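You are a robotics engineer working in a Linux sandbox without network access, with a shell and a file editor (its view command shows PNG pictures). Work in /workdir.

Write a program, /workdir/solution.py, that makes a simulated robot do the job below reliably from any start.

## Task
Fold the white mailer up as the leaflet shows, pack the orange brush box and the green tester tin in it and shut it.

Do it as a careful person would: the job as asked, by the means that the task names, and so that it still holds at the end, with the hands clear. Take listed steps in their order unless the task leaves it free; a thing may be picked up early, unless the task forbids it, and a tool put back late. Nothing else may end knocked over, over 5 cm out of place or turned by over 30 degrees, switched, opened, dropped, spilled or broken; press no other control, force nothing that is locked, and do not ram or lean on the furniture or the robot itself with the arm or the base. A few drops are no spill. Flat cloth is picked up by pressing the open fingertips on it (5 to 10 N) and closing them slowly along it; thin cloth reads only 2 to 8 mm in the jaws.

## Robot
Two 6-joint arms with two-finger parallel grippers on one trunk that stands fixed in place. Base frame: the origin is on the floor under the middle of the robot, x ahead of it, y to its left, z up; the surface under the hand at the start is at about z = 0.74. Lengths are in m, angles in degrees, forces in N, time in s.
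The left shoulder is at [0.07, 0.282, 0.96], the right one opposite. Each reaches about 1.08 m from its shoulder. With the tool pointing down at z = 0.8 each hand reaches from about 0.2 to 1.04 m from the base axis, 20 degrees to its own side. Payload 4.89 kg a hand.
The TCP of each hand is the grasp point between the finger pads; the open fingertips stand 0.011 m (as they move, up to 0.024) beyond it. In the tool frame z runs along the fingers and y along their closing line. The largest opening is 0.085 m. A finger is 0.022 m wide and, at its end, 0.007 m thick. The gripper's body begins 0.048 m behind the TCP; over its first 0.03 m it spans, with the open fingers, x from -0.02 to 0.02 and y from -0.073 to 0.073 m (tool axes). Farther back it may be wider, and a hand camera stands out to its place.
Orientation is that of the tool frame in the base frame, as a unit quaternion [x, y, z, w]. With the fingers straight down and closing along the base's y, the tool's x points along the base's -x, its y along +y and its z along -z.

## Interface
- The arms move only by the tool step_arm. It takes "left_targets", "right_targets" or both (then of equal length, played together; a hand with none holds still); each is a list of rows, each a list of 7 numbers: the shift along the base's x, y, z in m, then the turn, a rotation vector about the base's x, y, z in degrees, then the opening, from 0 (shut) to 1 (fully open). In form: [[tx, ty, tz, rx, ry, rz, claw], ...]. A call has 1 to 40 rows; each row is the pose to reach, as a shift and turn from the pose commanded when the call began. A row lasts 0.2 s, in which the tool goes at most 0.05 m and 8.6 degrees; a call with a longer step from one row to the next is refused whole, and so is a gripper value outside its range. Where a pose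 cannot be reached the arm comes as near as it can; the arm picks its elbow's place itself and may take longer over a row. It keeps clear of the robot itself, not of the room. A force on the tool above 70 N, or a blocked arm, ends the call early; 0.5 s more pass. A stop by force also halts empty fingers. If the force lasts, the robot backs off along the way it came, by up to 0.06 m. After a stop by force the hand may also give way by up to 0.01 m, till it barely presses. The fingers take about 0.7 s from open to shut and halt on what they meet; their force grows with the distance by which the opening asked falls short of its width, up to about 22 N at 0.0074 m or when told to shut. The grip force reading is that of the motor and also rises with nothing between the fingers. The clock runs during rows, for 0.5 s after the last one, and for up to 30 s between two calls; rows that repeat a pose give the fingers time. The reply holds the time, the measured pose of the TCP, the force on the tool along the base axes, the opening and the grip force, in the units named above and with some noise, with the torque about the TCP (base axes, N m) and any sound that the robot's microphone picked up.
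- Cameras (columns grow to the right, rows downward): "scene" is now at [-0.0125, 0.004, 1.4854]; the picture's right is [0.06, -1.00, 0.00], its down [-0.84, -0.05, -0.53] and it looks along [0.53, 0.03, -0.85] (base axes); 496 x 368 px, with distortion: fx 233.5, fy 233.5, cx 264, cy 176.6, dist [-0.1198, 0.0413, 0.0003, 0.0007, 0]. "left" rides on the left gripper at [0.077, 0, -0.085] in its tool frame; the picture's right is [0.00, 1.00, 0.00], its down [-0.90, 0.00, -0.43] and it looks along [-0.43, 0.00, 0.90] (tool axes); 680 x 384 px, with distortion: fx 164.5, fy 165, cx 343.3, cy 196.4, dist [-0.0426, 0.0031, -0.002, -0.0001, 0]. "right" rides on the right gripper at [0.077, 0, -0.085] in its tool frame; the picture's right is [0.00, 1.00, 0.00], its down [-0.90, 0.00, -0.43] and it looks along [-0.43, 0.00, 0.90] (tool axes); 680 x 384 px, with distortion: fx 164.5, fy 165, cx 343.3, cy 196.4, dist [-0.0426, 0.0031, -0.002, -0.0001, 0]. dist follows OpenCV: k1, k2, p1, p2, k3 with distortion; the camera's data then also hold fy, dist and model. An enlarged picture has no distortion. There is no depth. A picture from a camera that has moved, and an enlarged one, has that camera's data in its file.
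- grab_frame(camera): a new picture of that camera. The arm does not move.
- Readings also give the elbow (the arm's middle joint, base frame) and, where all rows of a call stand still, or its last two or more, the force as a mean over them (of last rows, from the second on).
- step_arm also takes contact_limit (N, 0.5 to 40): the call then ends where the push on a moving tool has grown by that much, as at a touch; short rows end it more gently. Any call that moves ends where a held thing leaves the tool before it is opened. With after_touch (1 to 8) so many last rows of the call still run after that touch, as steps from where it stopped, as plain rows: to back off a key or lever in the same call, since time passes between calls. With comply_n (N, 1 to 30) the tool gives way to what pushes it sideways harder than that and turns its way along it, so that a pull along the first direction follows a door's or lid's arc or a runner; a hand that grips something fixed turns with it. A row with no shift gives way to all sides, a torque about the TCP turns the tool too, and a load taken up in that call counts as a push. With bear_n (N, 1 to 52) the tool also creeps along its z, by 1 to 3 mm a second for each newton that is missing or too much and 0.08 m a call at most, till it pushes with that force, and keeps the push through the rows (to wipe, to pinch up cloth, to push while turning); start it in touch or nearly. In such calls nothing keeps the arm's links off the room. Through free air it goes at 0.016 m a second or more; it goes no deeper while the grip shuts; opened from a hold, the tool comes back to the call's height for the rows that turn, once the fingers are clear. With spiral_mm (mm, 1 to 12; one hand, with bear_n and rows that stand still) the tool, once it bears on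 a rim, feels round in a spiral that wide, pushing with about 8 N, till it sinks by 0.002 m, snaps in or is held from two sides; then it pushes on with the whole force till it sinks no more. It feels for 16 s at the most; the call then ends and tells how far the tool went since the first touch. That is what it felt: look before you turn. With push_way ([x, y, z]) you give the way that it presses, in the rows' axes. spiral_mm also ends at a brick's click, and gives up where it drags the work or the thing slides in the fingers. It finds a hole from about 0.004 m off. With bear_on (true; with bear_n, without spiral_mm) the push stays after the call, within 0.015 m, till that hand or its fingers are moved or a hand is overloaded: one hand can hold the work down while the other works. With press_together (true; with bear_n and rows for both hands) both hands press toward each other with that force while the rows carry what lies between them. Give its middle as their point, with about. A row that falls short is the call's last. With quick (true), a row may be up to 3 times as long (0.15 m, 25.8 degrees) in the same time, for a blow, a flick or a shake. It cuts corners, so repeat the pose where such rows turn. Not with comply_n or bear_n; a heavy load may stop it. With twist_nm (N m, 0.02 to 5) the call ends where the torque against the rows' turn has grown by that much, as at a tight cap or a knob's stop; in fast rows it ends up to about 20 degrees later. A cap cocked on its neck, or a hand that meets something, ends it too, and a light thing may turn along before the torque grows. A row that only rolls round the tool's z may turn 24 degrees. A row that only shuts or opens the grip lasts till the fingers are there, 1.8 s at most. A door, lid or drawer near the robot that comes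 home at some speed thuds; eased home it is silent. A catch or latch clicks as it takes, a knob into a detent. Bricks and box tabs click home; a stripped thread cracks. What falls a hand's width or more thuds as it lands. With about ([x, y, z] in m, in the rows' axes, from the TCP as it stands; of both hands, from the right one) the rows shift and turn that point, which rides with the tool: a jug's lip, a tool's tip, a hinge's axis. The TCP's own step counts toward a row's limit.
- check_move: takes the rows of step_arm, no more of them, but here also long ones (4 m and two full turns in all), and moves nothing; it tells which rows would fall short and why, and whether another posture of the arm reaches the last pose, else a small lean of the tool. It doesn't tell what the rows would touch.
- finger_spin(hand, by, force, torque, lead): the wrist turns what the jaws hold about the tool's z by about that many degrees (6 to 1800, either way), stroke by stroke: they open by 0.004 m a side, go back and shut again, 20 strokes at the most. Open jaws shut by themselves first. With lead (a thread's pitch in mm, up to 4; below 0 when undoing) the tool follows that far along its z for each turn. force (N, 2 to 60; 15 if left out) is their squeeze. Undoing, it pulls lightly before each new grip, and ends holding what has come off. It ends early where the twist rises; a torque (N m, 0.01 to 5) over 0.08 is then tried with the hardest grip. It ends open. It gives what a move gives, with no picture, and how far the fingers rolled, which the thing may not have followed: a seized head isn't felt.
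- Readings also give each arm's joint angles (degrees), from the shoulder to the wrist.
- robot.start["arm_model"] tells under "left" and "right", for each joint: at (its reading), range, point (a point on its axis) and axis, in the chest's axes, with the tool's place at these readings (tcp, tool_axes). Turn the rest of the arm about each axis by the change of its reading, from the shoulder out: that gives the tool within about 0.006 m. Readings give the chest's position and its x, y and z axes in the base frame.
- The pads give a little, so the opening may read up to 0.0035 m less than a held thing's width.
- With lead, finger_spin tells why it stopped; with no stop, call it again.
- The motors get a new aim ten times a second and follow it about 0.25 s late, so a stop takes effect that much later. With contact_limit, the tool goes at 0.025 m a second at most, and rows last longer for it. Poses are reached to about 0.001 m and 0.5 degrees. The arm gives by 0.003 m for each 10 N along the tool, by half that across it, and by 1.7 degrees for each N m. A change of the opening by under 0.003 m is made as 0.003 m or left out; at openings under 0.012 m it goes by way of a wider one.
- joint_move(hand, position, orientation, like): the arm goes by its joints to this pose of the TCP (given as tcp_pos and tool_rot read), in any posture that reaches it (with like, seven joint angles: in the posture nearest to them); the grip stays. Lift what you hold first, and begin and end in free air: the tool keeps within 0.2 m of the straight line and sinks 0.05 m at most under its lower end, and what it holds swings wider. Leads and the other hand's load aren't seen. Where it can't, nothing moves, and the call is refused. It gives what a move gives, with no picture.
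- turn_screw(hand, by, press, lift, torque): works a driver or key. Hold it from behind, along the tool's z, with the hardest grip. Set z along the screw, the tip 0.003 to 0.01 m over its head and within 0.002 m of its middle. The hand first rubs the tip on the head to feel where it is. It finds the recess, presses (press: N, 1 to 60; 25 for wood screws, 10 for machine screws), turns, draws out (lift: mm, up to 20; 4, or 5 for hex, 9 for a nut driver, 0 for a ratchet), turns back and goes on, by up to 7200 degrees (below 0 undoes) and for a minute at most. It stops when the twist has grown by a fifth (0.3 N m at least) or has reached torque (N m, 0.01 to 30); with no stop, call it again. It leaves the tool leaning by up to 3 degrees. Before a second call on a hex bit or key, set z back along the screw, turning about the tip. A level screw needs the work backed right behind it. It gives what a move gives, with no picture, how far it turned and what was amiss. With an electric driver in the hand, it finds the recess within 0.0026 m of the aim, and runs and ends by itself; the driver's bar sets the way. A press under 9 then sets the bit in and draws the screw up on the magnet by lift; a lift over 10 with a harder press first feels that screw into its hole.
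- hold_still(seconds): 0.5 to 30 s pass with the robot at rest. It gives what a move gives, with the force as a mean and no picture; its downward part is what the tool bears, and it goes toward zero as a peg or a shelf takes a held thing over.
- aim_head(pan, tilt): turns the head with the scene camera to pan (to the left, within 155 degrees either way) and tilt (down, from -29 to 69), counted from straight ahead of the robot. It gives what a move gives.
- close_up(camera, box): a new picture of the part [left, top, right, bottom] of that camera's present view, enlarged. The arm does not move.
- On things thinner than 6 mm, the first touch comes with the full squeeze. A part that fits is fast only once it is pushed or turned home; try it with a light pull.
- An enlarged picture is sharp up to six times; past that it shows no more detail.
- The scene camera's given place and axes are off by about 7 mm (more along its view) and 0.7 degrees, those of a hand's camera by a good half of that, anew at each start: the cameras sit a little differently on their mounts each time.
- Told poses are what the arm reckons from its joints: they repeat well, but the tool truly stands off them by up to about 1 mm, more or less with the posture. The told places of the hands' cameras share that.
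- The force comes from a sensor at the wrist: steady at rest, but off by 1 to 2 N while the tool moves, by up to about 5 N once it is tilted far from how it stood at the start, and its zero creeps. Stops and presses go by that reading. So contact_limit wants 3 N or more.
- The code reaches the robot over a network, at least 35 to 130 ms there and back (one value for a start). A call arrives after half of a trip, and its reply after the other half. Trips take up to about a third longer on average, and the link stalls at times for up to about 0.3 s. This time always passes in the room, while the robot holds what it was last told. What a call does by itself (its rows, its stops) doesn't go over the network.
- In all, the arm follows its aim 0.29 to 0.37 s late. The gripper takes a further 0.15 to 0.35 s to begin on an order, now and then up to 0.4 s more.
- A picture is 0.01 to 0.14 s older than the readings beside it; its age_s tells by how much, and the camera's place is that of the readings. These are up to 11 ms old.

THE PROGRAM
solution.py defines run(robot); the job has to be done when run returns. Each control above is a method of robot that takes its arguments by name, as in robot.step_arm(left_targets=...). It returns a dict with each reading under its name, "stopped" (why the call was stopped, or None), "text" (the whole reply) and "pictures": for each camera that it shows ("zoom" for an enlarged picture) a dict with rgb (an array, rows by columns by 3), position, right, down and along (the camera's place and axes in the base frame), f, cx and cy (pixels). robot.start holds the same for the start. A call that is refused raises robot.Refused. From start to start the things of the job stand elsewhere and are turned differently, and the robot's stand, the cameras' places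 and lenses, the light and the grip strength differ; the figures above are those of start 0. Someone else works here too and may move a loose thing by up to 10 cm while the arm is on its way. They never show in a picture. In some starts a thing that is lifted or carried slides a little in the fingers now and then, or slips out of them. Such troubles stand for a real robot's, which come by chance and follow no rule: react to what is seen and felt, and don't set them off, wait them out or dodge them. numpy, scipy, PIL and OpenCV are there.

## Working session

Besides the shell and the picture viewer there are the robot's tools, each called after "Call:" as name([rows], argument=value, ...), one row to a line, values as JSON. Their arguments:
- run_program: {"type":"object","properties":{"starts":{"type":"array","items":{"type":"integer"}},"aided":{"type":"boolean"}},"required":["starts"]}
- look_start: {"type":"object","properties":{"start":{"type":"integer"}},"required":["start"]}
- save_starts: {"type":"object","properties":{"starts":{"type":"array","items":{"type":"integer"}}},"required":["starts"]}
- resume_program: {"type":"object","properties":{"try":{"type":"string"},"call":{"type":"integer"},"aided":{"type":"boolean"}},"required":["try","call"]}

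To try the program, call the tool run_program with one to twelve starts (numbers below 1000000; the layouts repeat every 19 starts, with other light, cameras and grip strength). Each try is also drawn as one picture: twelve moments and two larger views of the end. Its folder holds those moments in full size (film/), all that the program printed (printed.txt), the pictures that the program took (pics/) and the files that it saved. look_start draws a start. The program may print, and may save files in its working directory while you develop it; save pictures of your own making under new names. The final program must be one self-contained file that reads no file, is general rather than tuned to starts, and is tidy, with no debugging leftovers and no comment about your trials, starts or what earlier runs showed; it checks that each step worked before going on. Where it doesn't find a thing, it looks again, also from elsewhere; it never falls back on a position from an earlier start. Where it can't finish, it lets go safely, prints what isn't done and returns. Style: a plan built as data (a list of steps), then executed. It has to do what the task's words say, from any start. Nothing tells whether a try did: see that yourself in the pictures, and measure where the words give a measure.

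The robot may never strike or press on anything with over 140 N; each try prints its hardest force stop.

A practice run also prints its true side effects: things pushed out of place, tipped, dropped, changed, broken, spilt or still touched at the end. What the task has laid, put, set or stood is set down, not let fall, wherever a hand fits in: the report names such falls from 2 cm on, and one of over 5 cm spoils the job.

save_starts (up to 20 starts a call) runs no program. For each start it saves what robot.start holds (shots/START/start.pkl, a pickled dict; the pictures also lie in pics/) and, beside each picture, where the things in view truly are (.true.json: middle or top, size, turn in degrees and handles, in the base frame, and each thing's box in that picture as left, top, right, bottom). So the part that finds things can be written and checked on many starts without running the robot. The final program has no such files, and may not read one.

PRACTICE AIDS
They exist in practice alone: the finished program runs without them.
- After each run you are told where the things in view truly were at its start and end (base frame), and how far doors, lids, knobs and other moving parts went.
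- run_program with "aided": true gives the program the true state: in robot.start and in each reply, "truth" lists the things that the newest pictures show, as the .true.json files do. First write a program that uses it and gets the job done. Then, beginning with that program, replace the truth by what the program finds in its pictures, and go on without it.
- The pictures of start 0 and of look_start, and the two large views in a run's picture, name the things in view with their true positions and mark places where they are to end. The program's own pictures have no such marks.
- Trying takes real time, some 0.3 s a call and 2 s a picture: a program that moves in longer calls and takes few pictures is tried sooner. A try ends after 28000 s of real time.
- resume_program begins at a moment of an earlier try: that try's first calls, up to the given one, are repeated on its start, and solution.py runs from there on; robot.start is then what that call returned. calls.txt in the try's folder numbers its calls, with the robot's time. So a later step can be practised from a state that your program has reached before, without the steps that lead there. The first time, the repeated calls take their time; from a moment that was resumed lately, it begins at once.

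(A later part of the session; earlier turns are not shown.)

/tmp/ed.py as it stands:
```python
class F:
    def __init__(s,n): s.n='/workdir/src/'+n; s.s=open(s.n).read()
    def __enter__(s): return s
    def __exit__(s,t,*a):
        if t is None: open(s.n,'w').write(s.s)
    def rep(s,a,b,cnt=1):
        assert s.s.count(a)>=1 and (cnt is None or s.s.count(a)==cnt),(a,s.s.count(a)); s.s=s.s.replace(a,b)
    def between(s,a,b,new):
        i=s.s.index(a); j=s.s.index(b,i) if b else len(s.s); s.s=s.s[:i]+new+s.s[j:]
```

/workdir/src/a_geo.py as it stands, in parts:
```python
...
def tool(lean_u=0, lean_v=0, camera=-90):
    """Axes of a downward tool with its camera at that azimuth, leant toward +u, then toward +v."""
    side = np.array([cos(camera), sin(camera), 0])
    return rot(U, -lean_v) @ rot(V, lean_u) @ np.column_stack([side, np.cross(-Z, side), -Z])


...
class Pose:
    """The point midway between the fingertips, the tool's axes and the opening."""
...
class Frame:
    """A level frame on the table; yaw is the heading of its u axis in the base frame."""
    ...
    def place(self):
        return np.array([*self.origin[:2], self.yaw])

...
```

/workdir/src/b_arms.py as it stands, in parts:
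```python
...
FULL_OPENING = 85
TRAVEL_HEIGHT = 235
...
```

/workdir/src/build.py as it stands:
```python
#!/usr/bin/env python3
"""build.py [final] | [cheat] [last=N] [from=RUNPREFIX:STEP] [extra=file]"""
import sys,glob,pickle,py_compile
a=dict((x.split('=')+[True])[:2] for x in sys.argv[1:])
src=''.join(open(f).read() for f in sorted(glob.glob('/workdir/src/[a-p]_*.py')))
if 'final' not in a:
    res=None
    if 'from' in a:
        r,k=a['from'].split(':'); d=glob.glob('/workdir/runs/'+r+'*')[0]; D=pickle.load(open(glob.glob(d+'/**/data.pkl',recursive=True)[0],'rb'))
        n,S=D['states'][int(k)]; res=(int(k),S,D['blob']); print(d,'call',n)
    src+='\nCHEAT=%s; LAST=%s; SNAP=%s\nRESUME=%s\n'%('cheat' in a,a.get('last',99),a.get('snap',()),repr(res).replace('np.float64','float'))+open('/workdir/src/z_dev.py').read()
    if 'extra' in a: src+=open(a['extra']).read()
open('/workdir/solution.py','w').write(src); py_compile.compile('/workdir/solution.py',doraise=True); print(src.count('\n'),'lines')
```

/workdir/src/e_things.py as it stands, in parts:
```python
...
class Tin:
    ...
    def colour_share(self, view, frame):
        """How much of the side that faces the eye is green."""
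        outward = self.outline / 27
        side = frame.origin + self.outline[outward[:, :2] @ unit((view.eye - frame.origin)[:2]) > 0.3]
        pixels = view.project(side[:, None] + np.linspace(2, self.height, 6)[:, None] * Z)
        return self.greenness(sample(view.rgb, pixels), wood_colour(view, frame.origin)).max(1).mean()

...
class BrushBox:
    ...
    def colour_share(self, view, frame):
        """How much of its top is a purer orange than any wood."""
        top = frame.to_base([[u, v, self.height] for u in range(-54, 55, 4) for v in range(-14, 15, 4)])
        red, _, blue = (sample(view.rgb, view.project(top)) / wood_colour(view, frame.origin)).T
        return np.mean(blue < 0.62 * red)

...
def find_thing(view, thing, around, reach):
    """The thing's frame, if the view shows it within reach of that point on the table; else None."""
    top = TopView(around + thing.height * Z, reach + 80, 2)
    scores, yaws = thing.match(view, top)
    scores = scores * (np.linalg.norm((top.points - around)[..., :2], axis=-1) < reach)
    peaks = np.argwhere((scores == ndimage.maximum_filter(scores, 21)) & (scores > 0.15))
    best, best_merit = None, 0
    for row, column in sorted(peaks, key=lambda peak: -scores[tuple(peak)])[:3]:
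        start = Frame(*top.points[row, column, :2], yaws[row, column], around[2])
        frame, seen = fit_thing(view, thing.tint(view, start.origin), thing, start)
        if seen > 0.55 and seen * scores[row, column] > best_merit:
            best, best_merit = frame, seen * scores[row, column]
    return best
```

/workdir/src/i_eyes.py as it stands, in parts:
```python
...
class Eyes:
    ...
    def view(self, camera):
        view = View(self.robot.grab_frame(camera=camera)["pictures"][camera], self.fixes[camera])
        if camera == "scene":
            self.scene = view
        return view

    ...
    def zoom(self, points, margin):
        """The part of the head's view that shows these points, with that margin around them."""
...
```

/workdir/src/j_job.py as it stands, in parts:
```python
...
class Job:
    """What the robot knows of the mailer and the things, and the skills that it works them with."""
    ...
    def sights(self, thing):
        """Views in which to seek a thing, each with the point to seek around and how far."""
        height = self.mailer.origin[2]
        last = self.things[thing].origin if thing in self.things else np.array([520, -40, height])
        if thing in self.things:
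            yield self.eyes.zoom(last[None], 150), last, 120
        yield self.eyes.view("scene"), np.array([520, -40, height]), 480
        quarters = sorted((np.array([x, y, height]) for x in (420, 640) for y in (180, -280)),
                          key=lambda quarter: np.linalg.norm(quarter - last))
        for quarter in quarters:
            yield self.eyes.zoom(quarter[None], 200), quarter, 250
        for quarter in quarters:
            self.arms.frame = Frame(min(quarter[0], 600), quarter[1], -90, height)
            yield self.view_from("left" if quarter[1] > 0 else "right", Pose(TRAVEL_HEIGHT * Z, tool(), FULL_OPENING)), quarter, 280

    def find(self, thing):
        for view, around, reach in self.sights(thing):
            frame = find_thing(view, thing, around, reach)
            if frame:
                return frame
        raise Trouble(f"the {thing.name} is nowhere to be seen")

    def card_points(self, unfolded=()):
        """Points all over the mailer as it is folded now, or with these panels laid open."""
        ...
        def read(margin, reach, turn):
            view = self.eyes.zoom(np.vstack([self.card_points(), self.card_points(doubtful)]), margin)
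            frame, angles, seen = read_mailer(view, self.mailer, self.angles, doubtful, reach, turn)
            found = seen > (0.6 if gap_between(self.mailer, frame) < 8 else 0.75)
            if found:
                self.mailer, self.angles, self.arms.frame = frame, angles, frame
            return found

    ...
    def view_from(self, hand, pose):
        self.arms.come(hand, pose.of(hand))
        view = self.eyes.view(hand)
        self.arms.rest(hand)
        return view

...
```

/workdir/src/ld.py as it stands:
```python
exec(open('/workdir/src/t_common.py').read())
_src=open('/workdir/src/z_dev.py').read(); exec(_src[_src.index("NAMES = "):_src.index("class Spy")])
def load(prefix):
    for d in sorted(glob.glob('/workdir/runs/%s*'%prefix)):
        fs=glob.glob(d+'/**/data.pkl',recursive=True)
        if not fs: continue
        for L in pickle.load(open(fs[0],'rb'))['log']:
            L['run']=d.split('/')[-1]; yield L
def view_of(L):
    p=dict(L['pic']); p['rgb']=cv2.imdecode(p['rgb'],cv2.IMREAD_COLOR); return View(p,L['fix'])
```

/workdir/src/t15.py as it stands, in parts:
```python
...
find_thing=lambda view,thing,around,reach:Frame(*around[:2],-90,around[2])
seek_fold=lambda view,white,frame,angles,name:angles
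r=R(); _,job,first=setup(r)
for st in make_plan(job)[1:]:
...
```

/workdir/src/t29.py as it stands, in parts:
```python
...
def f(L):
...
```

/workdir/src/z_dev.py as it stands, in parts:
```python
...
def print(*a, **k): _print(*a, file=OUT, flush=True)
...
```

```bash
cd /workdir/src; python3 - <<'E'
exec(open('/tmp/ed.py').read())
with F('e_things.py') as f:
    f.rep('"""How much of its top is a purer orange than any wood."""','"""How much of its top is a purer orange than the wood."""')
    f.rep('blue < 0.62 * red','blue < 0.8 * red')
    f.rep('best, best_merit = None, 0\n','best, best_merit = None, 0.26\n')
    f.rep('if seen > 0.55 and seen * scores[row, column] > best_merit:','if seen > 0.55 and seen * scores[row, column] > best_merit and thing.colour_share(view, frame) > 0.05:')
with F('j_job.py') as f:
    f.between('''        height = self.mailer.origin[2]
        last = self.things''','''    def find(self, thing):''','''        def from_above(place):
            self.arms.frame = Frame(np.clip(place[0], 380, 600), place[1], -90, height)
            return self.view_from("left" if place[1] > 0 else "right", Pose(TRAVEL_HEIGHT * Z, tool(), FULL_OPENING))

        height = self.mailer.origin[2]
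        last = middle = np.array([520, -40, height])
        if thing in self.things:
            last = self.things[thing].origin
            yield self.eyes.zoom(last[None], 150), last, 120
            yield from_above(last), last, 200
        yield self.eyes.view("scene"), middle, 480
        quarters = sorted((np.array([x, y, height]) for x in (420, 640) for y in (180, -280)),
                          key=lambda quarter: np.linalg.norm(quarter - last))
        for quarter in quarters:
            yield self.eyes.zoom(quarter[None], 200), quarter, 250
        for quarter in quarters:
            yield from_above(quarter), quarter, 280

''')
E
python3 t29.py 0.5 >/dev/null; python3 - <<'E'
import pickle,numpy as np
np.set_printoptions(precision=2,suppress=True,linewidth=200)
R=pickle.load(open('/tmp/R.pkl','rb'))
for r in R:
    ok=r[3]*r[4]>.26 and r[5]>.05
    if ok!=(r[2]<30): print(ok,r[:2],np.array(r[2:6]),*r[6:])
print(len(R))
E
python3 t15.py | tail -3
```

```text
True ('green', 's') [51.22  0.75  0.58  0.13] start12 31 [602. 302. -90.]
True ('green', 's') [47.54  0.74  0.6   0.2 ] start12 36 [595. 291. -90.]
True ('orang', 'sw') [425.58   0.31   0.87   0.73] start15 34 [ 300. -556.  -91.]
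True ('green', 's') [31.92  1.45  1.    0.8 ] start28 31 [637. 132. -90.]
True ('green', 's') [47.92  0.77  0.64  0.2 ] start31 37 [596. 293. -90.]
False ('green', 'sw') [3.05 0.38 1.   0.  ] start34 282 [727. 302. -90.]
False ('green', 'sw') [3.29 0.35 1.   0.  ] start34 314 [727. 302. -90.]
386Traceback (most recent call last):
  File "/workdir/src/t15.py", line 32, in <module>
    job.prepare(st.stage); st.act(); print(st.name,st.done(),r.n,round(r.t))
                           ~~~~~~^^
  File "<string>", line 1580, in raise_front
Trouble: the front wall slips off the finger
```

```bash
cd /workdir/src; python3 - <<'E'
exec(open('/tmp/ed.py').read())
with F('j_job.py') as f:
    f.rep('''            frame = find_thing(view, thing, around, reach)
            if frame:
                return frame
''','''            frame = find_thing(view, thing, around, reach)
            if frame and view is self.eyes.scene:
                frame = find_thing(self.eyes.zoom(frame.origin[None], 150), thing, frame.origin, 60)
            if frame:
                return frame
''')
with F('t15.py') as f:
    f.rep("r=R(); _","_lf=Job.loosen_front; Job.loosen_front=lambda s,h:(_lf(s,h),True)[1]\nr=R(); _")
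E
python3 t15.py | tail -3; ./build.py
```

```text
fold in the right wing True 236 661
tuck the lid in True 252 711
press the lid shut True 258 735
1950 lines
```

Call:
run_program(starts=[66,69,70,72,58,61,65,67,68,74,73,64], aided=true)

```text
start 66: the program ran to its end; ended at 238 s after 126 calls; force stops 0; side effects: none; picture: runs/062_start66/film.png
truly, at the start (base frame, m): white mailer middle [0.524, -0.075, 0.741], turned 7.0 degrees; orange brush box middle [0.597, -0.255, 0.748], turned 13.0 degrees; white mailer inside top [0.523, -0.071, 0.742], turned 7.0 degrees; green tester tin middle [0.658, 0.156, 0.748], turned 120.0 degrees; white mailer front wall middle [0.534, -0.155, 0.741], turned to 0.0 degrees (shut 90.0, open 0.0); white mailer right front ear middle [0.639, -0.14, 0.741], turned to -0.0 degrees (shut 90.0, open 0.0); grey outer cup middle [0.575, -0.485, 0.772], turned -90.0 degrees; white cup liner middle [0.485, -0.48, 0.769], turned -90.0 degrees; white mailer left front ear middle [0.427, -0.166, 0.741], turned to -0.0 degrees (shut 90.0, open 0.0); white mailer right outer wall middle [0.636, -0.061, 0.741], turned to -0.0 degrees (shut 90.0, open 0.0); white mailer right wall top middle [0.665, -0.058, 0.741], turned to 0.0 degrees (shut 90.0, open 0.0); white mailer tuck flap middle [0.495, 0.159, 0.741], turned to -0.0 degrees (shut 90.0, open 0.0); white mailer right inner wall middle [0.694, -0.054, 0.741], turned to 0.0 degrees (shut 90.0, open 0.0); white mailer left outer wall middle [0.412, -0.089, 0.741], turned to -0.0 degrees (shut 90.0, open 0.0); green strainer middle [0.395, -0.485, 0.751], turned -90.0 degrees; white mailer right lid wing middle [0.601, 0.097, 0.741], turned to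 0.0 degrees (shut 90.0, open 0.0)
truly, at the end (base frame, m): white mailer middle [0.524, -0.075, 0.741], turned 7.0 degrees; orange brush box middle [0.597, -0.255, 0.748], turned 13.0 degrees; white mailer inside top [0.523, -0.071, 0.742], turned 7.0 degrees; green tester tin middle [0.777, 0.208, 0.748], turned 120.0 degrees; white cup liner middle [0.485, -0.48, 0.769], turned -90.0 degrees; green strainer middle [0.395, -0.485, 0.751], turned -90.0 degrees; yellow cup lid middle [0.405, -0.56, 0.758], turned -90.0 degrees; grey outer cup middle [0.575, -0.485, 0.772], turned -90.0 degrees; needle spring middle [0.4, -0.635, 0.758], turned -90.0 degrees; paint needle middle [0.4, -0.685, 0.775], turned -90.0 degrees; white mailer left front ear middle [0.426, -0.146, 0.766], turned to -9.9 degrees (shut 90.0, open 0.0); black cup collar middle [0.625, -0.58, 0.748], turned 90.0 degrees; parts block middle [0.4, -0.69, 0.748], turned -90.0 degrees; white mailer tuck flap middle [0.495, 0.159, 0.741], turned to -0.0 degrees (shut 90.0, open 0.0); white mailer front wall middle [0.531, -0.129, 0.768], turned to 87.6 degrees (shut 90.0, open 0.0); white mailer left wall top middle [0.383, -0.092, 0.741], turned to -0.0 degrees (shut 90.0, open 0.0)
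truly, parts that move: white mailer front wall turns from 90 (shut) to 0 (open) degrees: 0 at the start, 0 to 147.4 on the way, 87.6 at the end; white mailer right front ear turns from 90 (shut) to 0 (open) degrees: -0 at the start, -23.3 to -0 on the way, -9.9 at the end; white mailer left front ear turns from 90 (shut) to 0 (open) degrees: -0 at the start, -23.3 to -0 on the way, -9.9 at the end; white mailer right outer wall turns from 90 (shut) to 0 (open) degrees: -0 at the start, -0 to -0 on the way, 0 at the end; white mailer right wall top turns from 90 (shut) to 0 (open) degrees: 0 at the start, 0 to 0 on the way, -0 at the end; white mailer tuck flap turns from 90 (shut) to 0 (open) degrees: -0 at the start, -0 to -0 on the way, -0 at the end; white mailer right inner wall turns from 90 (shut) to 0 (open) degrees: 0 at the start, 0 to 0 on the way, -0 at the end; white mailer left outer wall turns from 90 (shut) to 0 (open) degrees: -0 at the start, -0 to -0 on the way, 0 at the end
last step 2 False

start 69: the program ran to its end; ended at 993 s after 400 calls; force stops 0; side effects: none; picture: runs/062_start69/film.png
truly, at the start (base frame, m): white mailer middle [0.436, 0.13, 0.741], turned -57.0 degrees; orange brush box middle [0.52, -0.254, 0.748], turned -14.0 degrees; white mailer inside top [0.439, 0.133, 0.742], turned -57.0 degrees; green tester tin middle [0.631, 0.26, 0.75], turned -58.0 degrees; white mailer left lid wing middle [0.519, 0.3, 0.741], turned to 0.0 degrees (shut 90.0, open 0.0); white mailer tuck flap middle [0.634, 0.258, 0.741], turned to -0.0 degrees (shut 90.0, open 0.0); white mailer right inner wall middle [0.528, -0.013, 0.741], turned to 0.0 degrees (shut 90.0, open 0.0); white mailer lid middle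 [0.57, 0.217, 0.741], turned to -0.0 degrees (shut 90.0, open 0.0); white mailer right wall top middle [0.513, 0.011, 0.741], turned to 0.0 degrees (shut 90.0, open 0.0); mailer leaflet middle [0.808, -0.057, 0.873], turned -96.0 degrees; white mailer left back ear middle [0.444, 0.263, 0.741], turned to 0.0 degrees (shut 90.0, open 0.0); white mailer right front ear middle [0.427, -0.002, 0.741], turned to -0.0 degrees (shut 90.0, open 0.0); white mailer right outer wall middle [0.497, 0.035, 0.741], turned to -0.0 degrees (shut 90.0, open 0.0); grey outer cup middle [0.575, -0.385, 0.772], turned -90.0 degrees; white cup liner middle [0.485, -0.38, 0.769], turned -90.0 degrees; white mailer back wall middle [0.504, 0.174, 0.741], turned to -0.0 degrees (shut 90.0, open 0.0)
truly, at the end (base frame, m): white mailer middle [0.459, 0.0, 0.741], turned -89.0 degrees; green tester tin middle [0.48, 0.0, 0.75], turned -26.0 degrees; white cup liner middle [0.485, -0.38, 0.769], turned -90.0 degrees; yellow cup lid middle [0.405, -0.46, 0.758], turned -90.0 degrees; green strainer middle [0.395, -0.385, 0.751], turned -90.0 degrees; needle spring middle [0.4, -0.535, 0.758], turned -90.0 degrees; grey outer cup middle [0.575, -0.385, 0.772], turned -90.0 degrees; paint needle middle [0.4, -0.585, 0.775], turned -90.0 degrees; parts block middle [0.4, -0.59, 0.748], turned -90.0 degrees; black cup collar middle [0.625, -0.48, 0.748], turned 90.0 degrees; white mailer left wall top middle [0.458, 0.084, 0.795], turned to 88.5 degrees (shut 90.0, open 0.0); white mailer right wall top middle [0.461, -0.084, 0.795], turned to 88.8 degrees (shut 90.0, open 0.0); white mailer left outer wall middle [0.458, 0.086, 0.768], turned to 89.5 degrees (shut 90.0, open 0.0); white mailer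 right outer wall middle [0.461, -0.086, 0.768], turned to 89.5 degrees (shut 90.0, open 0.0); white mailer right front ear middle [0.43, -0.084, 0.767], turned to 89.5 degrees (shut 90.0, open 0.0); white mailer left front ear middle [0.428, 0.083, 0.767], turned to 89.5 degrees (shut 90.0, open 0.0)
truly, parts that move: white mailer left lid wing turns from 90 (shut) to 0 (open) degrees: 0 at the start, 0 to 153.4 on the way, 90.3 at the end; white mailer tuck flap turns from 90 (shut) to 0 (open) degrees: -0 at the start, -0 to 109.5 on the way, 89 at the end; white mailer right inner wall turns from 90 (shut) to 0 (open) degrees: 0 at the start, 0 to 105.1 on the way, 90.5 at the end; white mailer lid turns from 90 (shut) to 0 (open) degrees: -0 at the start, -5.1 to 90.6 on the way, 90.6 at the end; white mailer right wall top turns from 90 (shut) to 0 (open) degrees: 0 at the start, -0.4 to 103.5 on the way, 88.8 at the end; white mailer left back ear turns from 90 (shut) to 0 (open) degrees: 0 at the start, -1.3 to 143.9 on the way, 89.5 at the end; white mailer right front ear turns from 90 (shut) to 0 (open) degrees: -0 at the start, -21.1 to 149.4 on the way, 89.5 at the end; white mailer right outer wall turns from 90 (shut) to 0 (open) degrees: -0 at the start, -0 to 90.4 on the way, 89.5 at the end
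last step 14 True

start 70: the program ran to its end; ended at 966 s after 389 calls; force stops 0; side effects: none; picture: runs/062_start70/film.png
truly, at the start (base frame, m): white mailer middle [0.478, -0.006, 0.741], turned -56.0 degrees; orange brush box middle [0.63, -0.277, 0.748], turned 50.0 degrees; white mailer inside top [0.482, -0.004, 0.742], turned -56.0 degrees; green tester tin middle [0.417, 0.246, 0.748], turned -82.0 degrees; white mailer tuck flap middle [0.674, 0.126, 0.741], turned to -0.0 degrees (shut 90.0, open 0.0); white mailer left lid wing middle [0.558, 0.165, 0.741], turned to 0.0 degrees (shut 90.0, open 0.0); white mailer lid middle [0.611, 0.083, 0.741], turned to -0.0 degrees (shut 90.0, open 0.0); grey outer cup middle [0.575, -0.435, 0.772], turned -90.0 degrees; white mailer left back ear middle [0.484, 0.126, 0.741], turned to 0.0 degrees (shut 90.0, open 0.0); white mailer right lid wing middle [0.667, 0.003, 0.741], turned to 0.0 degrees (shut 90.0, open 0.0); white mailer back wall middle [0.545, 0.039, 0.741], turned to -0.0 degrees (shut 90.0, open 0.0); black cup collar middle [0.625, -0.53, 0.748], turned 90.0 degrees; mailer leaflet middle [0.825, -0.048, 0.873], turned -93.0 degrees; spray gun leaflet middle [0.794, -0.64, 0.873], turned -90.0 degrees; white cup liner middle [0.485, -0.43, 0.769], turned -90.0 degrees; white mailer right back ear middle [0.604, -0.051, 0.741], turned to 0.0 degrees (shut 90.0, open 0.0)
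truly, at the end (base frame, m): white mailer middle [0.486, 0.0, 0.741], turned -91.0 degrees; orange brush box middle [0.458, 0.001, 0.75], turned 89.0 degrees; green tester tin middle [0.508, 0.0, 0.75], turned -53.0 degrees; white cup liner middle [0.485, -0.43, 0.769], turned -90.0 degrees; green strainer middle [0.395, -0.435, 0.751], turned -90.0 degrees; yellow cup lid middle [0.405, -0.51, 0.758], turned -90.0 degrees; grey outer cup middle [0.575, -0.435, 0.772], turned -90.0 degrees; needle spring middle [0.4, -0.585, 0.758], turned -90.0 degrees; paint needle middle [0.4, -0.635, 0.775], turned -90.0 degrees; parts block middle [0.4, -0.64, 0.748], turned -90.0 degrees; black cup collar middle [0.625, -0.53, 0.748], turned 90.0 degrees; white mailer right wall top middle [0.485, -0.084, 0.795], turned to 88.3 degrees (shut 90.0, open 0.0); white mailer left wall top middle [0.487, 0.083, 0.795], turned to 88.3 degrees (shut 90.0, open 0.0); white mailer right front ear middle [0.454, -0.084, 0.767], turned to 89.5 degrees (shut 90.0, open 0.0); white mailer left front ear middle [0.457, 0.084, 0.767], turned to 89.5 degrees (shut 90.0, open 0.0); white mailer right outer wall middle [0.485, -0.086, 0.768], turned to 89.5 degrees (shut 90.0, open 0.0)
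truly, parts that move: white mailer tuck flap turns from 90 (shut) to 0 (open) degrees: -0 at the start, -0 to 108.3 on the way, 89.3 at the end; white mailer left lid wing turns from 90 (shut) to 0 (open) degrees: 0 at the start, 0 to 151.5 on the way, 89.1 at the end; white mailer lid turns from 90 (shut) to 0 (open) degrees: -0 at the start, -4.6 to 90.3 on the way, 90.3 at the end; white mailer left back ear turns from 90 (shut) to 0 (open) degrees: 0 at the start, -1.3 to 145.3 on the way, 89.5 at the end; white mailer right lid wing turns from 90 (shut) to 0 (open) degrees: 0 at the start, 0 to 152.9 on the way, 90 at the end; white mailer back wall turns from 90 (shut) to 0 (open) degrees: -0 at the start, -0 to 96 on the way, 91.1 at the end; white mailer right back ear turns from 90 (shut) to 0 (open) degrees: 0 at the start, -4.2 to 144.7 on the way, 89.5 at the end; white mailer left inner wall turns from 90 (shut) to 0 (open) degrees: 0 at the start, 0 to 106.7 on the way, 90.9 at the end
last step 14 True

start 72: the program ran to its end; ended at 870 s after 389 calls; force stops 0; side effects: none; picture: runs/062_start72/film.png
truly, at the start (base frame, m): white mailer middle [0.334, 0.035, 0.741], turned -64.0 degrees; orange brush box middle [0.507, -0.184, 0.748], turned 86.0 degrees; white mailer inside top [0.338, 0.037, 0.742], turned -64.0 degrees; green tester tin middle [0.337, 0.3, 0.748], turned 174.0 degrees; mailer leaflet middle [0.717, -0.016, 0.873], turned -94.0 degrees; grey outer cup middle [0.475, -0.385, 0.772], turned -90.0 degrees; white mailer tuck flap middle [0.546, 0.14, 0.741], turned to -0.0 degrees (shut 90.0, open 0.0); white mailer left lid wing middle [0.436, 0.194, 0.741], turned to 0.0 degrees (shut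 90.0, open 0.0); black cup collar middle [0.525, -0.48, 0.748], turned 90.0 degrees; white mailer right lid wing middle [0.522, 0.02, 0.741], turned to 0.0 degrees (shut 90.0, open 0.0); white mailer lid middle [0.478, 0.106, 0.741], turned to -0.0 degrees (shut 90.0, open 0.0); white mailer right inner wall middle [0.41, -0.118, 0.741], turned to 0.0 degrees (shut 90.0, open 0.0); white mailer right back ear middle [0.452, -0.025, 0.741], turned to 0.0 degrees (shut 90.0, open 0.0); spray gun leaflet middle [0.694, -0.59, 0.873], turned -90.0 degrees; white mailer right wall top middle [0.398, -0.092, 0.741], turned to 0.0 degrees (shut 90.0, open 0.0); white cup liner middle [0.385, -0.38, 0.769], turned -90.0 degrees
truly, at the end (base frame, m): white mailer middle [0.375, -0.1, 0.741], turned -32.0 degrees; orange brush box middle [0.361, -0.125, 0.75], turned 148.0 degrees; white mailer inside top [0.377, -0.097, 0.742], turned -32.0 degrees; green tester tin middle [0.205, 0.121, 0.748], turned -109.0 degrees; white cup liner middle [0.385, -0.38, 0.769], turned -90.0 degrees; grey outer cup middle [0.475, -0.385, 0.772], turned -90.0 degrees; yellow cup lid middle [0.305, -0.46, 0.758], turned -90.0 degrees; black cup collar middle [0.525, -0.48, 0.748], turned 90.0 degrees; green strainer middle [0.295, -0.385, 0.751], turned -90.0 degrees; needle spring middle [0.3, -0.535, 0.758], turned -90.0 degrees; paint needle middle [0.3, -0.585, 0.775], turned -90.0 degrees; parts block middle [0.3, -0.59, 0.748], turned -90.0 degrees; white mailer right wall top middle [0.446, -0.144, 0.795], turned to 88.7 degrees (shut 90.0, open 0.0); white mailer right lid wing middle [0.485, -0.107, 0.849], turned to 0.2 degrees (shut 90.0, open 0.0); white mailer right outer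 wall middle [0.448, -0.145, 0.768], turned to 89.5 degrees (shut 90.0, open 0.0); white mailer right inner wall middle [0.444, -0.142, 0.769], turned to 90.5 degrees (shut 90.0, open 0.0)
truly, parts that move: white mailer tuck flap turns from 90 (shut) to 0 (open) degrees: -0 at the start, -0 to 2.8 on the way, 1.5 at the end; white mailer left lid wing turns from 90 (shut) to 0 (open) degrees: 0 at the start, -0.1 to 1.5 on the way, 0.4 at the end; white mailer right lid wing turns from 90 (shut) to 0 (open) degrees: 0 at the start, 0 to 1.1 on the way, 0.2 at the end; white mailer lid turns from 90 (shut) to 0 (open) degrees: -0 at the start, -0.9 to 12.9 on the way, 1.5 at the end; white mailer right inner wall turns from 90 (shut) to 0 (open) degrees: 0 at the start, 0 to 105.2 on the way, 90.5 at the end; white mailer right back ear turns from 90 (shut) to 0 (open) degrees: 0 at the start, -4.3 to 141.8 on the way, 89.5 at the end; white mailer right wall top turns from 90 (shut) to 0 (open) degrees: 0 at the start, -0.3 to 103.4 on the way, 88.7 at the end; white mailer left back ear turns from 90 (shut) to 0 (open) degrees: 0 at the start, -1.3 to 145.9 on the way, 89.5 at the end
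last step 9 False

start 58: the program ran to its end; ended at 934 s after 379 calls; force stops 0; side effects: none; picture: runs/062_start58/film.png
truly, at the start (base frame, m): white mailer middle [0.422, 0.033, 0.741], turned -86.0 degrees; orange brush box middle [0.543, -0.263, 0.748], turned -52.0 degrees; white mailer inside top [0.426, 0.033, 0.742], turned -86.0 degrees; green tester tin middle [0.65, 0.277, 0.748], turned -140.0 degrees; white mailer left lid wing middle [0.577, 0.14, 0.741], turned to 0.0 degrees (shut 90.0, open 0.0); grey outer cup middle [0.575, -0.385, 0.772], turned -90.0 degrees; white mailer left back ear middle [0.494, 0.144, 0.741], turned to 0.0 degrees (shut 90.0, open 0.0); white mailer tuck flap middle [0.658, 0.048, 0.741], turned to -0.0 degrees (shut 90.0, open 0.0); mailer leaflet middle [0.825, -0.032, 0.873], turned -102.0 degrees; white mailer lid middle [0.582, 0.043, 0.741], turned to -0.0 degrees (shut 90.0, open 0.0); white cup liner middle [0.485, -0.38, 0.769], turned -90.0 degrees; white mailer left inner wall middle [0.411, 0.204, 0.741], turned to 0.0 degrees (shut 90.0, open 0.0); white mailer right lid wing middle [0.59, -0.054, 0.741], turned to 0.0 degrees (shut 90.0, open 0.0); white mailer left wall top middle [0.413, 0.175, 0.741], turned to 0.0 degrees (shut 90.0, open 0.0); white mailer left outer wall middle [0.415, 0.145, 0.741], turned to -0.0 degrees (shut 90.0, open 0.0); white mailer back wall middle [0.503, 0.038, 0.741], turned to -0.0 degrees (shut 90.0, open 0.0)
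truly, at the end (base frame, m): white mailer middle [0.476, 0.001, 0.741], turned -94.0 degrees; white mailer inside top [0.48, 0.0, 0.742], turned -94.0 degrees; green tester tin middle [0.497, -0.001, 0.75], turned -115.0 degrees; white cup liner middle [0.485, -0.38, 0.769], turned -90.0 degrees; yellow cup lid middle [0.405, -0.46, 0.758], turned -90.0 degrees; green strainer middle [0.395, -0.385, 0.751], turned -90.0 degrees; needle spring middle [0.4, -0.535, 0.758], turned -90.0 degrees; grey outer cup middle [0.575, -0.385, 0.772], turned -90.0 degrees; paint needle middle [0.4, -0.585, 0.775], turned -90.0 degrees; parts block middle [0.4, -0.59, 0.748], turned -90.0 degrees; black cup collar middle [0.625, -0.48, 0.748], turned 90.0 degrees; white mailer right wall top middle [0.47, -0.083, 0.795], turned to 88.5 degrees (shut 90.0, open 0.0); white mailer left wall top middle [0.482, 0.084, 0.795], turned to 88.8 degrees (shut 90.0, open 0.0); white mailer right outer wall middle [0.47, -0.085, 0.768], turned to 89.5 degrees (shut 90.0, open 0.0); white mailer left outer wall middle [0.483, 0.086, 0.768], turned to 89.5 degrees (shut 90.0, open 0.0); white mailer right front ear middle [0.44, -0.081, 0.767], turned to 89.5 degrees (shut 90.0, open 0.0)
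truly, parts that move: white mailer left lid wing turns from 90 (shut) to 0 (open) degrees: 0 at the start, 0 to 151.9 on the way, 89.4 at the end; white mailer left back ear turns from 90 (shut) to 0 (open) degrees: 0 at the start, -1.2 to 143.7 on the way, 89.5 at the end; white mailer tuck flap turns from 90 (shut) to 0 (open) degrees: -0 at the start, -0 to 109 on the way, 88.7 at the end; white mailer lid turns from 90 (shut) to 0 (open) degrees: -0 at the start, -4.8 to 90.9 on the way, 90.9 at the end; white mailer left inner wall turns from 90 (shut) to 0 (open) degrees: 0 at the start, 0 to 101.7 on the way, 90.4 at the end; white mailer right lid wing turns from 90 (shut) to 0 (open) degrees: 0 at the start, -0.4 to 153.2 on the way, 90.1 at the end; white mailer left wall top turns from 90 (shut) to 0 (open) degrees: 0 at the start, 0 to 103.2 on the way, 88.8 at the end; white mailer left outer wall turns from 90 (shut) to 0 (open) degrees: -0 at the start, -0 to 90.4 on the way, 89.5 at the end
last step 14 True

start 61: the program ran to its end; ended at 987 s after 390 calls; force stops 0; side effects: none; picture: runs/062_start61/film.png
truly, at the start (base frame, m): white mailer middle [0.468, -0.037, 0.741], turned -108.0 degrees; orange brush box middle [0.573, -0.195, 0.75], turned 175.0 degrees; white mailer inside top [0.472, -0.038, 0.742], turned -108.0 degrees; green tester tin middle [0.68, 0.238, 0.748], turned 174.0 degrees; white cup liner middle [0.535, -0.38, 0.769], turned -90.0 degrees; grey outer cup middle [0.625, -0.385, 0.772], turned -90.0 degrees; white mailer right lid wing middle [0.591, -0.18, 0.741], turned to -0.0 degrees (shut 90.0, open 0.0); white mailer right back ear middle [0.51, -0.163, 0.741], turned to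 -0.0 degrees (shut 90.0, open 0.0); green strainer middle [0.445, -0.385, 0.751], turned -90.0 degrees; yellow cup lid middle [0.455, -0.46, 0.758], turned -90.0 degrees; white mailer right inner wall middle [0.414, -0.199, 0.741], turned to 0.0 degrees (shut 90.0, open 0.0); white mailer right wall top middle [0.423, -0.172, 0.741], turned to 0.0 degrees (shut 90.0, open 0.0); black cup collar middle [0.675, -0.48, 0.748], turned 90.0 degrees; white mailer left inner wall middle [0.522, 0.126, 0.741], turned to -0.0 degrees (shut 90.0, open 0.0); white mailer right outer wall middle [0.433, -0.144, 0.741], turned to 0.0 degrees (shut 90.0, open 0.0); white mailer lid middle [0.62, -0.087, 0.741], turned to -0.0 degrees (shut 90.0, open 0.0)
truly, at the end (base frame, m): white mailer middle [0.468, -0.011, 0.741], turned -82.0 degrees; white mailer inside top [0.472, -0.01, 0.742], turned -82.0 degrees; green tester tin middle [0.49, -0.008, 0.75], turned -148.0 degrees; yellow cup lid middle [0.455, -0.46, 0.758], turned -90.0 degrees; green strainer middle [0.445, -0.385, 0.751], turned -90.0 degrees; white cup liner middle [0.535, -0.38, 0.769], turned -90.0 degrees; needle spring middle [0.45, -0.535, 0.758], turned -90.0 degrees; paint needle middle [0.45, -0.585, 0.775], turned -90.0 degrees; parts block middle [0.45, -0.59, 0.748], turned -90.0 degrees; grey outer cup middle [0.625, -0.385, 0.772], turned -90.0 degrees; black cup collar middle [0.675, -0.48, 0.748], turned 90.0 degrees; white mailer right wall top middle [0.479, -0.094, 0.795], turned to 88.8 degrees (shut 90.0, open 0.0); white mailer right outer wall middle [0.48, -0.096, 0.768], turned to 89.5 degrees (shut 90.0, open 0.0); white mailer left wall top middle [0.456, 0.072, 0.795], turned to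 88.7 degrees (shut 90.0, open 0.0); white mailer right lid wing middle [0.477, -0.088, 0.774], turned to 88.9 degrees (shut 90.0, open 0.0); white mailer right inner wall middle [0.479, -0.091, 0.769], turned to 90.5 degrees (shut 90.0, open 0.0)
truly, parts that move: white mailer right lid wing turns from 90 (shut) to 0 (open) degrees: -0 at the start, -0 to 152.3 on the way, 88.9 at the end; white mailer right back ear turns from 90 (shut) to 0 (open) degrees: -0 at the start, -4.3 to 144.5 on the way, 89.5 at the end; white mailer right inner wall turns from 90 (shut) to 0 (open) degrees: 0 at the start, 0 to 105.5 on the way, 90.5 at the end; white mailer right wall top turns from 90 (shut) to 0 (open) degrees: 0 at the start, -0.5 to 102.6 on the way, 88.8 at the end; white mailer left inner wall turns from 90 (shut) to 0 (open) degrees: -0 at the start, -0 to 106.7 on the way, 90.5 at the end; white mailer right outer wall turns from 90 (shut) to 0 (open) degrees: 0 at the start, 0 to 90.4 on the way, 89.5 at the end; white mailer lid turns from 90 (shut) to 0 (open) degrees: -0 at the start, -4.9 to 90.4 on the way, 90.4 at the end; white mailer tuck flap turns from 90 (shut) to 0 (open) degrees: 0 at the start, 0 to 109.9 on the way, 89.1 at the end
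last step 14 True

start 65: the program ran to its end; ended at 951 s after 376 calls; force stops 0; side effects: none; picture: runs/062_start65/film.png
truly, at the start (base frame, m): white mailer middle [0.486, 0.039, 0.741], turned -63.0 degrees; orange brush box middle [0.637, -0.291, 0.748], turned -149.0 degrees; white mailer inside top [0.489, 0.041, 0.742], turned -63.0 degrees; green tester tin middle [0.591, 0.227, 0.75], turned -11.0 degrees; white mailer left lid wing middle [0.585, 0.2, 0.741], turned to -0.0 degrees (shut 90.0, open 0.0); white mailer left back ear middle [0.507, 0.17, 0.741], turned to 0.0 degrees (shut 90.0, open 0.0); white mailer left inner wall middle [0.407, 0.191, 0.741], turned to 0.0 degrees (shut 90.0, open 0.0); white mailer left wall top middle [0.421, 0.165, 0.741], turned to 0.0 degrees (shut 90.0, open 0.0); white mailer lid middle [0.628, 0.112, 0.741], turned to -0.0 degrees (shut 90.0, open 0.0); white mailer left outer wall middle [0.434, 0.139, 0.741], turned to 0.0 degrees (shut 90.0, open 0.0); white mailer tuck flap middle [0.696, 0.147, 0.741], turned to 0.0 degrees (shut 90.0, open 0.0); white mailer back wall middle [0.557, 0.076, 0.741], turned to -0.0 degrees (shut 90.0, open 0.0); white mailer right inner wall middle [0.564, -0.113, 0.741], turned to -0.0 degrees (shut 90.0, open 0.0); white mailer right front ear middle [0.464, -0.092, 0.741], turned to -0.0 degrees (shut 90.0, open 0.0); white mailer right wall top middle [0.551, -0.088, 0.741], turned to -0.0 degrees (shut 90.0, open 0.0); white cup liner middle [0.535, -0.43, 0.769], turned -90.0 degrees
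truly, at the end (base frame, m): white mailer middle [0.477, -0.001, 0.741], turned -91.0 degrees; green tester tin middle [0.497, -0.001, 0.75], turned 47.0 degrees; green strainer middle [0.445, -0.435, 0.751], turned -90.0 degrees; white cup liner middle [0.535, -0.43, 0.769], turned -90.0 degrees; yellow cup lid middle [0.455, -0.51, 0.758], turned -90.0 degrees; needle spring middle [0.45, -0.585, 0.758], turned -90.0 degrees; grey outer cup middle [0.625, -0.435, 0.772], turned -90.0 degrees; paint needle middle [0.45, -0.635, 0.775], turned -90.0 degrees; parts block middle [0.45, -0.64, 0.748], turned -90.0 degrees; black cup collar middle [0.675, -0.53, 0.748], turned 90.0 degrees; white mailer right wall top middle [0.476, -0.085, 0.795], turned to 88.3 degrees (shut 90.0, open 0.0); white mailer left wall top middle [0.479, 0.083, 0.795], turned to 88.6 degrees (shut 90.0, open 0.0); white mailer right outer wall middle [0.476, -0.087, 0.768], turned to 89.5 degrees (shut 90.0, open 0.0); white mailer left front ear middle [0.449, 0.083, 0.767], turned to 89.5 degrees (shut 90.0, open 0.0); white mailer left outer wall middle [0.479, 0.085, 0.768], turned to 89.5 degrees (shut 90.0, open 0.0); white mailer right inner wall middle [0.476, -0.082, 0.769], turned to 90.9 degrees (shut 90.0, open 0.0)
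truly, parts that move: white mailer left lid wing turns from 90 (shut) to 0 (open) degrees: -0 at the start, -0 to 153.5 on the way, 90.3 at the end; white mailer left back ear turns from 90 (shut) to 0 (open) degrees: 0 at the start, -1.3 to 144.3 on the way, 89.5 at the end; white mailer left inner wall turns from 90 (shut) to 0 (open) degrees: 0 at the start, 0 to 105.1 on the way, 90.6 at the end; white mailer left wall top turns from 90 (shut) to 0 (open) degrees: 0 at the start, 0 to 103.2 on the way, 88.6 at the end; white mailer lid turns from 90 (shut) to 0 (open) degrees: -0 at the start, -4.9 to 91.1 on the way, 91.1 at the end; white mailer left outer wall turns from 90 (shut) to 0 (open) degrees: 0 at the start, 0 to 90.4 on the way, 89.5 at the end; white mailer tuck flap turns from 90 (shut) to 0 (open) degrees: 0 at the start, 0 to 110.5 on the way, 88.4 at the end; white mailer back wall turns from 90 (shut) to 0 (open) degrees: -0 at the start, -0 to 95.8 on the way, 91.1 at the end
last step 14 True

start 67: the program ran to its end; ended at 1012 s after 400 calls; force stops 0; side effects: none; picture: runs/062_start67/film.png
truly, at the start (base frame, m): white mailer middle [0.457, -0.077, 0.741], turned -59.0 degrees; orange brush box middle [0.461, -0.319, 0.748], turned 108.0 degrees; white mailer inside top [0.46, -0.075, 0.742], turned -59.0 degrees; green tester tin middle [0.585, 0.169, 0.748], turned -2.0 degrees; grey outer cup middle [0.575, -0.435, 0.772], turned -90.0 degrees; white mailer left lid wing middle [0.545, 0.09, 0.741], turned to 0.0 degrees (shut 90.0, open 0.0); white mailer right inner wall middle [0.545, -0.224, 0.741], turned to 0.0 degrees (shut 90.0, open 0.0); white mailer left back ear middle [0.469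, 0.055, 0.741], turned to 0.0 degrees (shut 90.0, open 0.0); white cup liner middle [0.485, -0.43, 0.769], turned -90.0 degrees; white mailer lid middle [0.594, 0.006, 0.741], turned to -0.0 degrees (shut 90.0, open 0.0); white mailer right wall top middle [0.531, -0.199, 0.741], turned to 0.0 degrees (shut 90.0, open 0.0); white mailer tuck flap middle [0.659, 0.045, 0.741], turned to -0.0 degrees (shut 90.0, open 0.0); white mailer back wall middle [0.526, -0.036, 0.741], turned to -0.0 degrees (shut 90.0, open 0.0); white mailer right outer wall middle [0.515, -0.174, 0.741], turned to -0.0 degrees (shut 90.0, open 0.0); white mailer right back ear middle [0.58, -0.128, 0.741], turned to 0.0 degrees (shut 90.0, open 0.0); white mailer left outer wall middle [0.398, 0.019, 0.741], turned to -0.0 degrees (shut 90.0, open 0.0)
truly, at the end (base frame, m): white mailer middle [0.481, 0.0, 0.741], turned -96.0 degrees; orange brush box middle [0.453, 0.002, 0.75], turned 84.0 degrees; green tester tin middle [0.503, -0.003, 0.75], turned 22.0 degrees; white cup liner middle [0.485, -0.43, 0.769], turned -90.0 degrees; green strainer middle [0.395, -0.435, 0.751], turned -90.0 degrees; yellow cup lid middle [0.405, -0.51, 0.758], turned -90.0 degrees; grey outer cup middle [0.575, -0.435, 0.772], turned -90.0 degrees; needle spring middle [0.4, -0.585, 0.758], turned -90.0 degrees; paint needle middle [0.4, -0.635, 0.775], turned -90.0 degrees; parts block middle [0.4, -0.64, 0.748], turned -90.0 degrees; black cup collar middle [0.625, -0.53, 0.748], turned 90.0 degrees; white mailer right wall top middle [0.472, -0.083, 0.795], turned to 88.5 degrees (shut 90.0, open 0.0); white mailer left wall top middle [0.49, 0.083, 0.795], turned to 88.8 degrees (shut 90.0, open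 0.0); white mailer right outer wall middle [0.472, -0.086, 0.768], turned to 89.5 degrees (shut 90.0, open 0.0); white mailer right front ear middle [0.442, -0.08, 0.767], turned to 89.5 degrees (shut 90.0, open 0.0); white mailer left outer wall middle [0.49, 0.086, 0.768], turned to 89.5 degrees (shut 90.0, open 0.0)
truly, parts that move: white mailer left lid wing turns from 90 (shut) to 0 (open) degrees: 0 at the start, -0.2 to 156.8 on the way, 92 at the end; white mailer right inner wall turns from 90 (shut) to 0 (open) degrees: 0 at the start, 0 to 105.6 on the way, 90.7 at the end; white mailer left back ear turns from 90 (shut) to 0 (open) degrees: 0 at the start, -1.2 to 143.7 on the way, 89.5 at the end; white mailer lid turns from 90 (shut) to 0 (open) degrees: -0 at the start, -4.8 to 91 on the way, 91 at the end; white mailer right wall top turns from 90 (shut) to 0 (open) degrees: 0 at the start, -0.4 to 103.2 on the way, 88.5 at the end; white mailer tuck flap turns from 90 (shut) to 0 (open) degrees: -0 at the start, -0 to 109.3 on the way, 88.6 at the end; white mailer back wall turns from 90 (shut) to 0 (open) degrees: -0 at the start, -0 to 96 on the way, 90.9 at the end; white mailer right outer wall turns from 90 (shut) to 0 (open) degrees: -0 at the start, -0 to 90.4 on the way, 89.5 at the end
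last step 14 True

start 68: the program ran to its end; ended at 397 s after 222 calls; force stops 0; side effects: none; picture: runs/062_start68/film.png
truly, at the start (base frame, m): white mailer middle [0.477, 0.063, 0.741], turned -64.0 degrees; orange brush box middle [0.573, -0.271, 0.748], turned -122.0 degrees; white mailer inside top [0.48, 0.065, 0.742], turned -64.0 degrees; green tester tin middle [0.663, 0.218, 0.75], turned 125.0 degrees; white mailer left lid wing middle [0.58, 0.221, 0.741], turned to 0.0 degrees (shut 90.0, open 0.0); grey outer cup middle [0.625, -0.385, 0.772], turned -90.0 degrees; white mailer left back ear middle [0.501, 0.193, 0.741], turned to 0.0 degrees (shut 90.0, open 0.0); white mailer tuck flap middle [0.689, 0.165, 0.741], turned to -0.0 degrees (shut 90.0, open 0.0); white mailer lid middle [0.621, 0.132, 0.741], turned to -0.0 degrees (shut 90.0, open 0.0); white cup liner middle [0.535, -0.38, 0.769], turned -90.0 degrees; white mailer left inner wall middle [0.402, 0.217, 0.741], turned to -0.0 degrees (shut 90.0, open 0.0); white mailer left wall top middle [0.415, 0.191, 0.741], turned to -0.0 degrees (shut 90.0, open 0.0); white mailer back wall middle [0.549, 0.098, 0.741], turned to -0.0 degrees (shut 90.0, open 0.0); black cup collar middle [0.675, -0.48, 0.748], turned 90.0 degrees; white mailer left outer wall middle [0.428, 0.165, 0.741], turned to 0.0 degrees (shut 90.0, open 0.0); green strainer middle [0.445, -0.385, 0.751], turned -90.0 degrees
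truly, at the end (base frame, m): white mailer middle [0.487, 0.0, 0.741], turned -90.0 degrees; orange brush box middle [0.573, -0.271, 0.748], turned -122.0 degrees; white mailer inside top [0.491, 0.0, 0.742], turned -90.0 degrees; green tester tin middle [0.743, 0.016, 0.748], turned 125.0 degrees; yellow cup lid middle [0.455, -0.46, 0.758], turned -90.0 degrees; green strainer middle [0.445, -0.385, 0.751], turned -90.0 degrees; white cup liner middle [0.535, -0.38, 0.769], turned -90.0 degrees; needle spring middle [0.45, -0.535, 0.758], turned -90.0 degrees; paint needle middle [0.45, -0.585, 0.775], turned -90.0 degrees; parts block middle [0.45, -0.59, 0.748], turned -90.0 degrees; grey outer cup middle [0.625, -0.385, 0.772], turned -90.0 degrees; black cup collar middle [0.675, -0.48, 0.748], turned 90.0 degrees; white mailer right inner wall middle [0.487, -0.171, 0.743], turned to 1.2 degrees (shut 90.0, open 0.0); white mailer left inner wall middle [0.487, 0.171, 0.741], turned to -0.0 degrees (shut 90.0, open 0.0); white mailer right wall top middle [0.487, -0.142, 0.742], turned to 1.1 degrees (shut 90.0, open 0.0); white mailer left wall top middle [0.487, 0.143, 0.741], turned to -0.0 degrees (shut 90.0, open 0.0)
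truly, parts that move: white mailer left lid wing turns from 90 (shut) to 0 (open) degrees: 0 at the start, 0 to 0 on the way, 0 at the end; white mailer left back ear turns from 90 (shut) to 0 (open) degrees: 0 at the start, 0 to 0.1 on the way, 0 at the end; white mailer tuck flap turns from 90 (shut) to 0 (open) degrees: -0 at the start, -0.1 to 2.1 on the way, 1.4 at the end; white mailer lid turns from 90 (shut) to 0 (open) degrees: -0 at the start, -0 to 7.5 on the way, 0.6 at the end; white mailer left inner wall turns from 90 (shut) to 0 (open) degrees: -0 at the start, -0 to -0 on the way, -0 at the end; white mailer left wall top turns from 90 (shut) to 0 (open) degrees: -0 at the start, -0 to -0 on the way, -0 at the end; white mailer back wall turns from 90 (shut) to 0 (open) degrees: -0 at the start, -0 to 96.6 on the way, 48.4 at the end; white mailer left outer wall turns from 90 (shut) to 0 (open) degrees: 0 at the start, 0 to 0.1 on the way, 0 at the end
last step 3 False

start 74: the program ran to its end; ended at 887 s after 411 calls; force stops 0; side effects: order tin on the floor; order tin was dropped, not set down; picture: runs/062_start74/film.png
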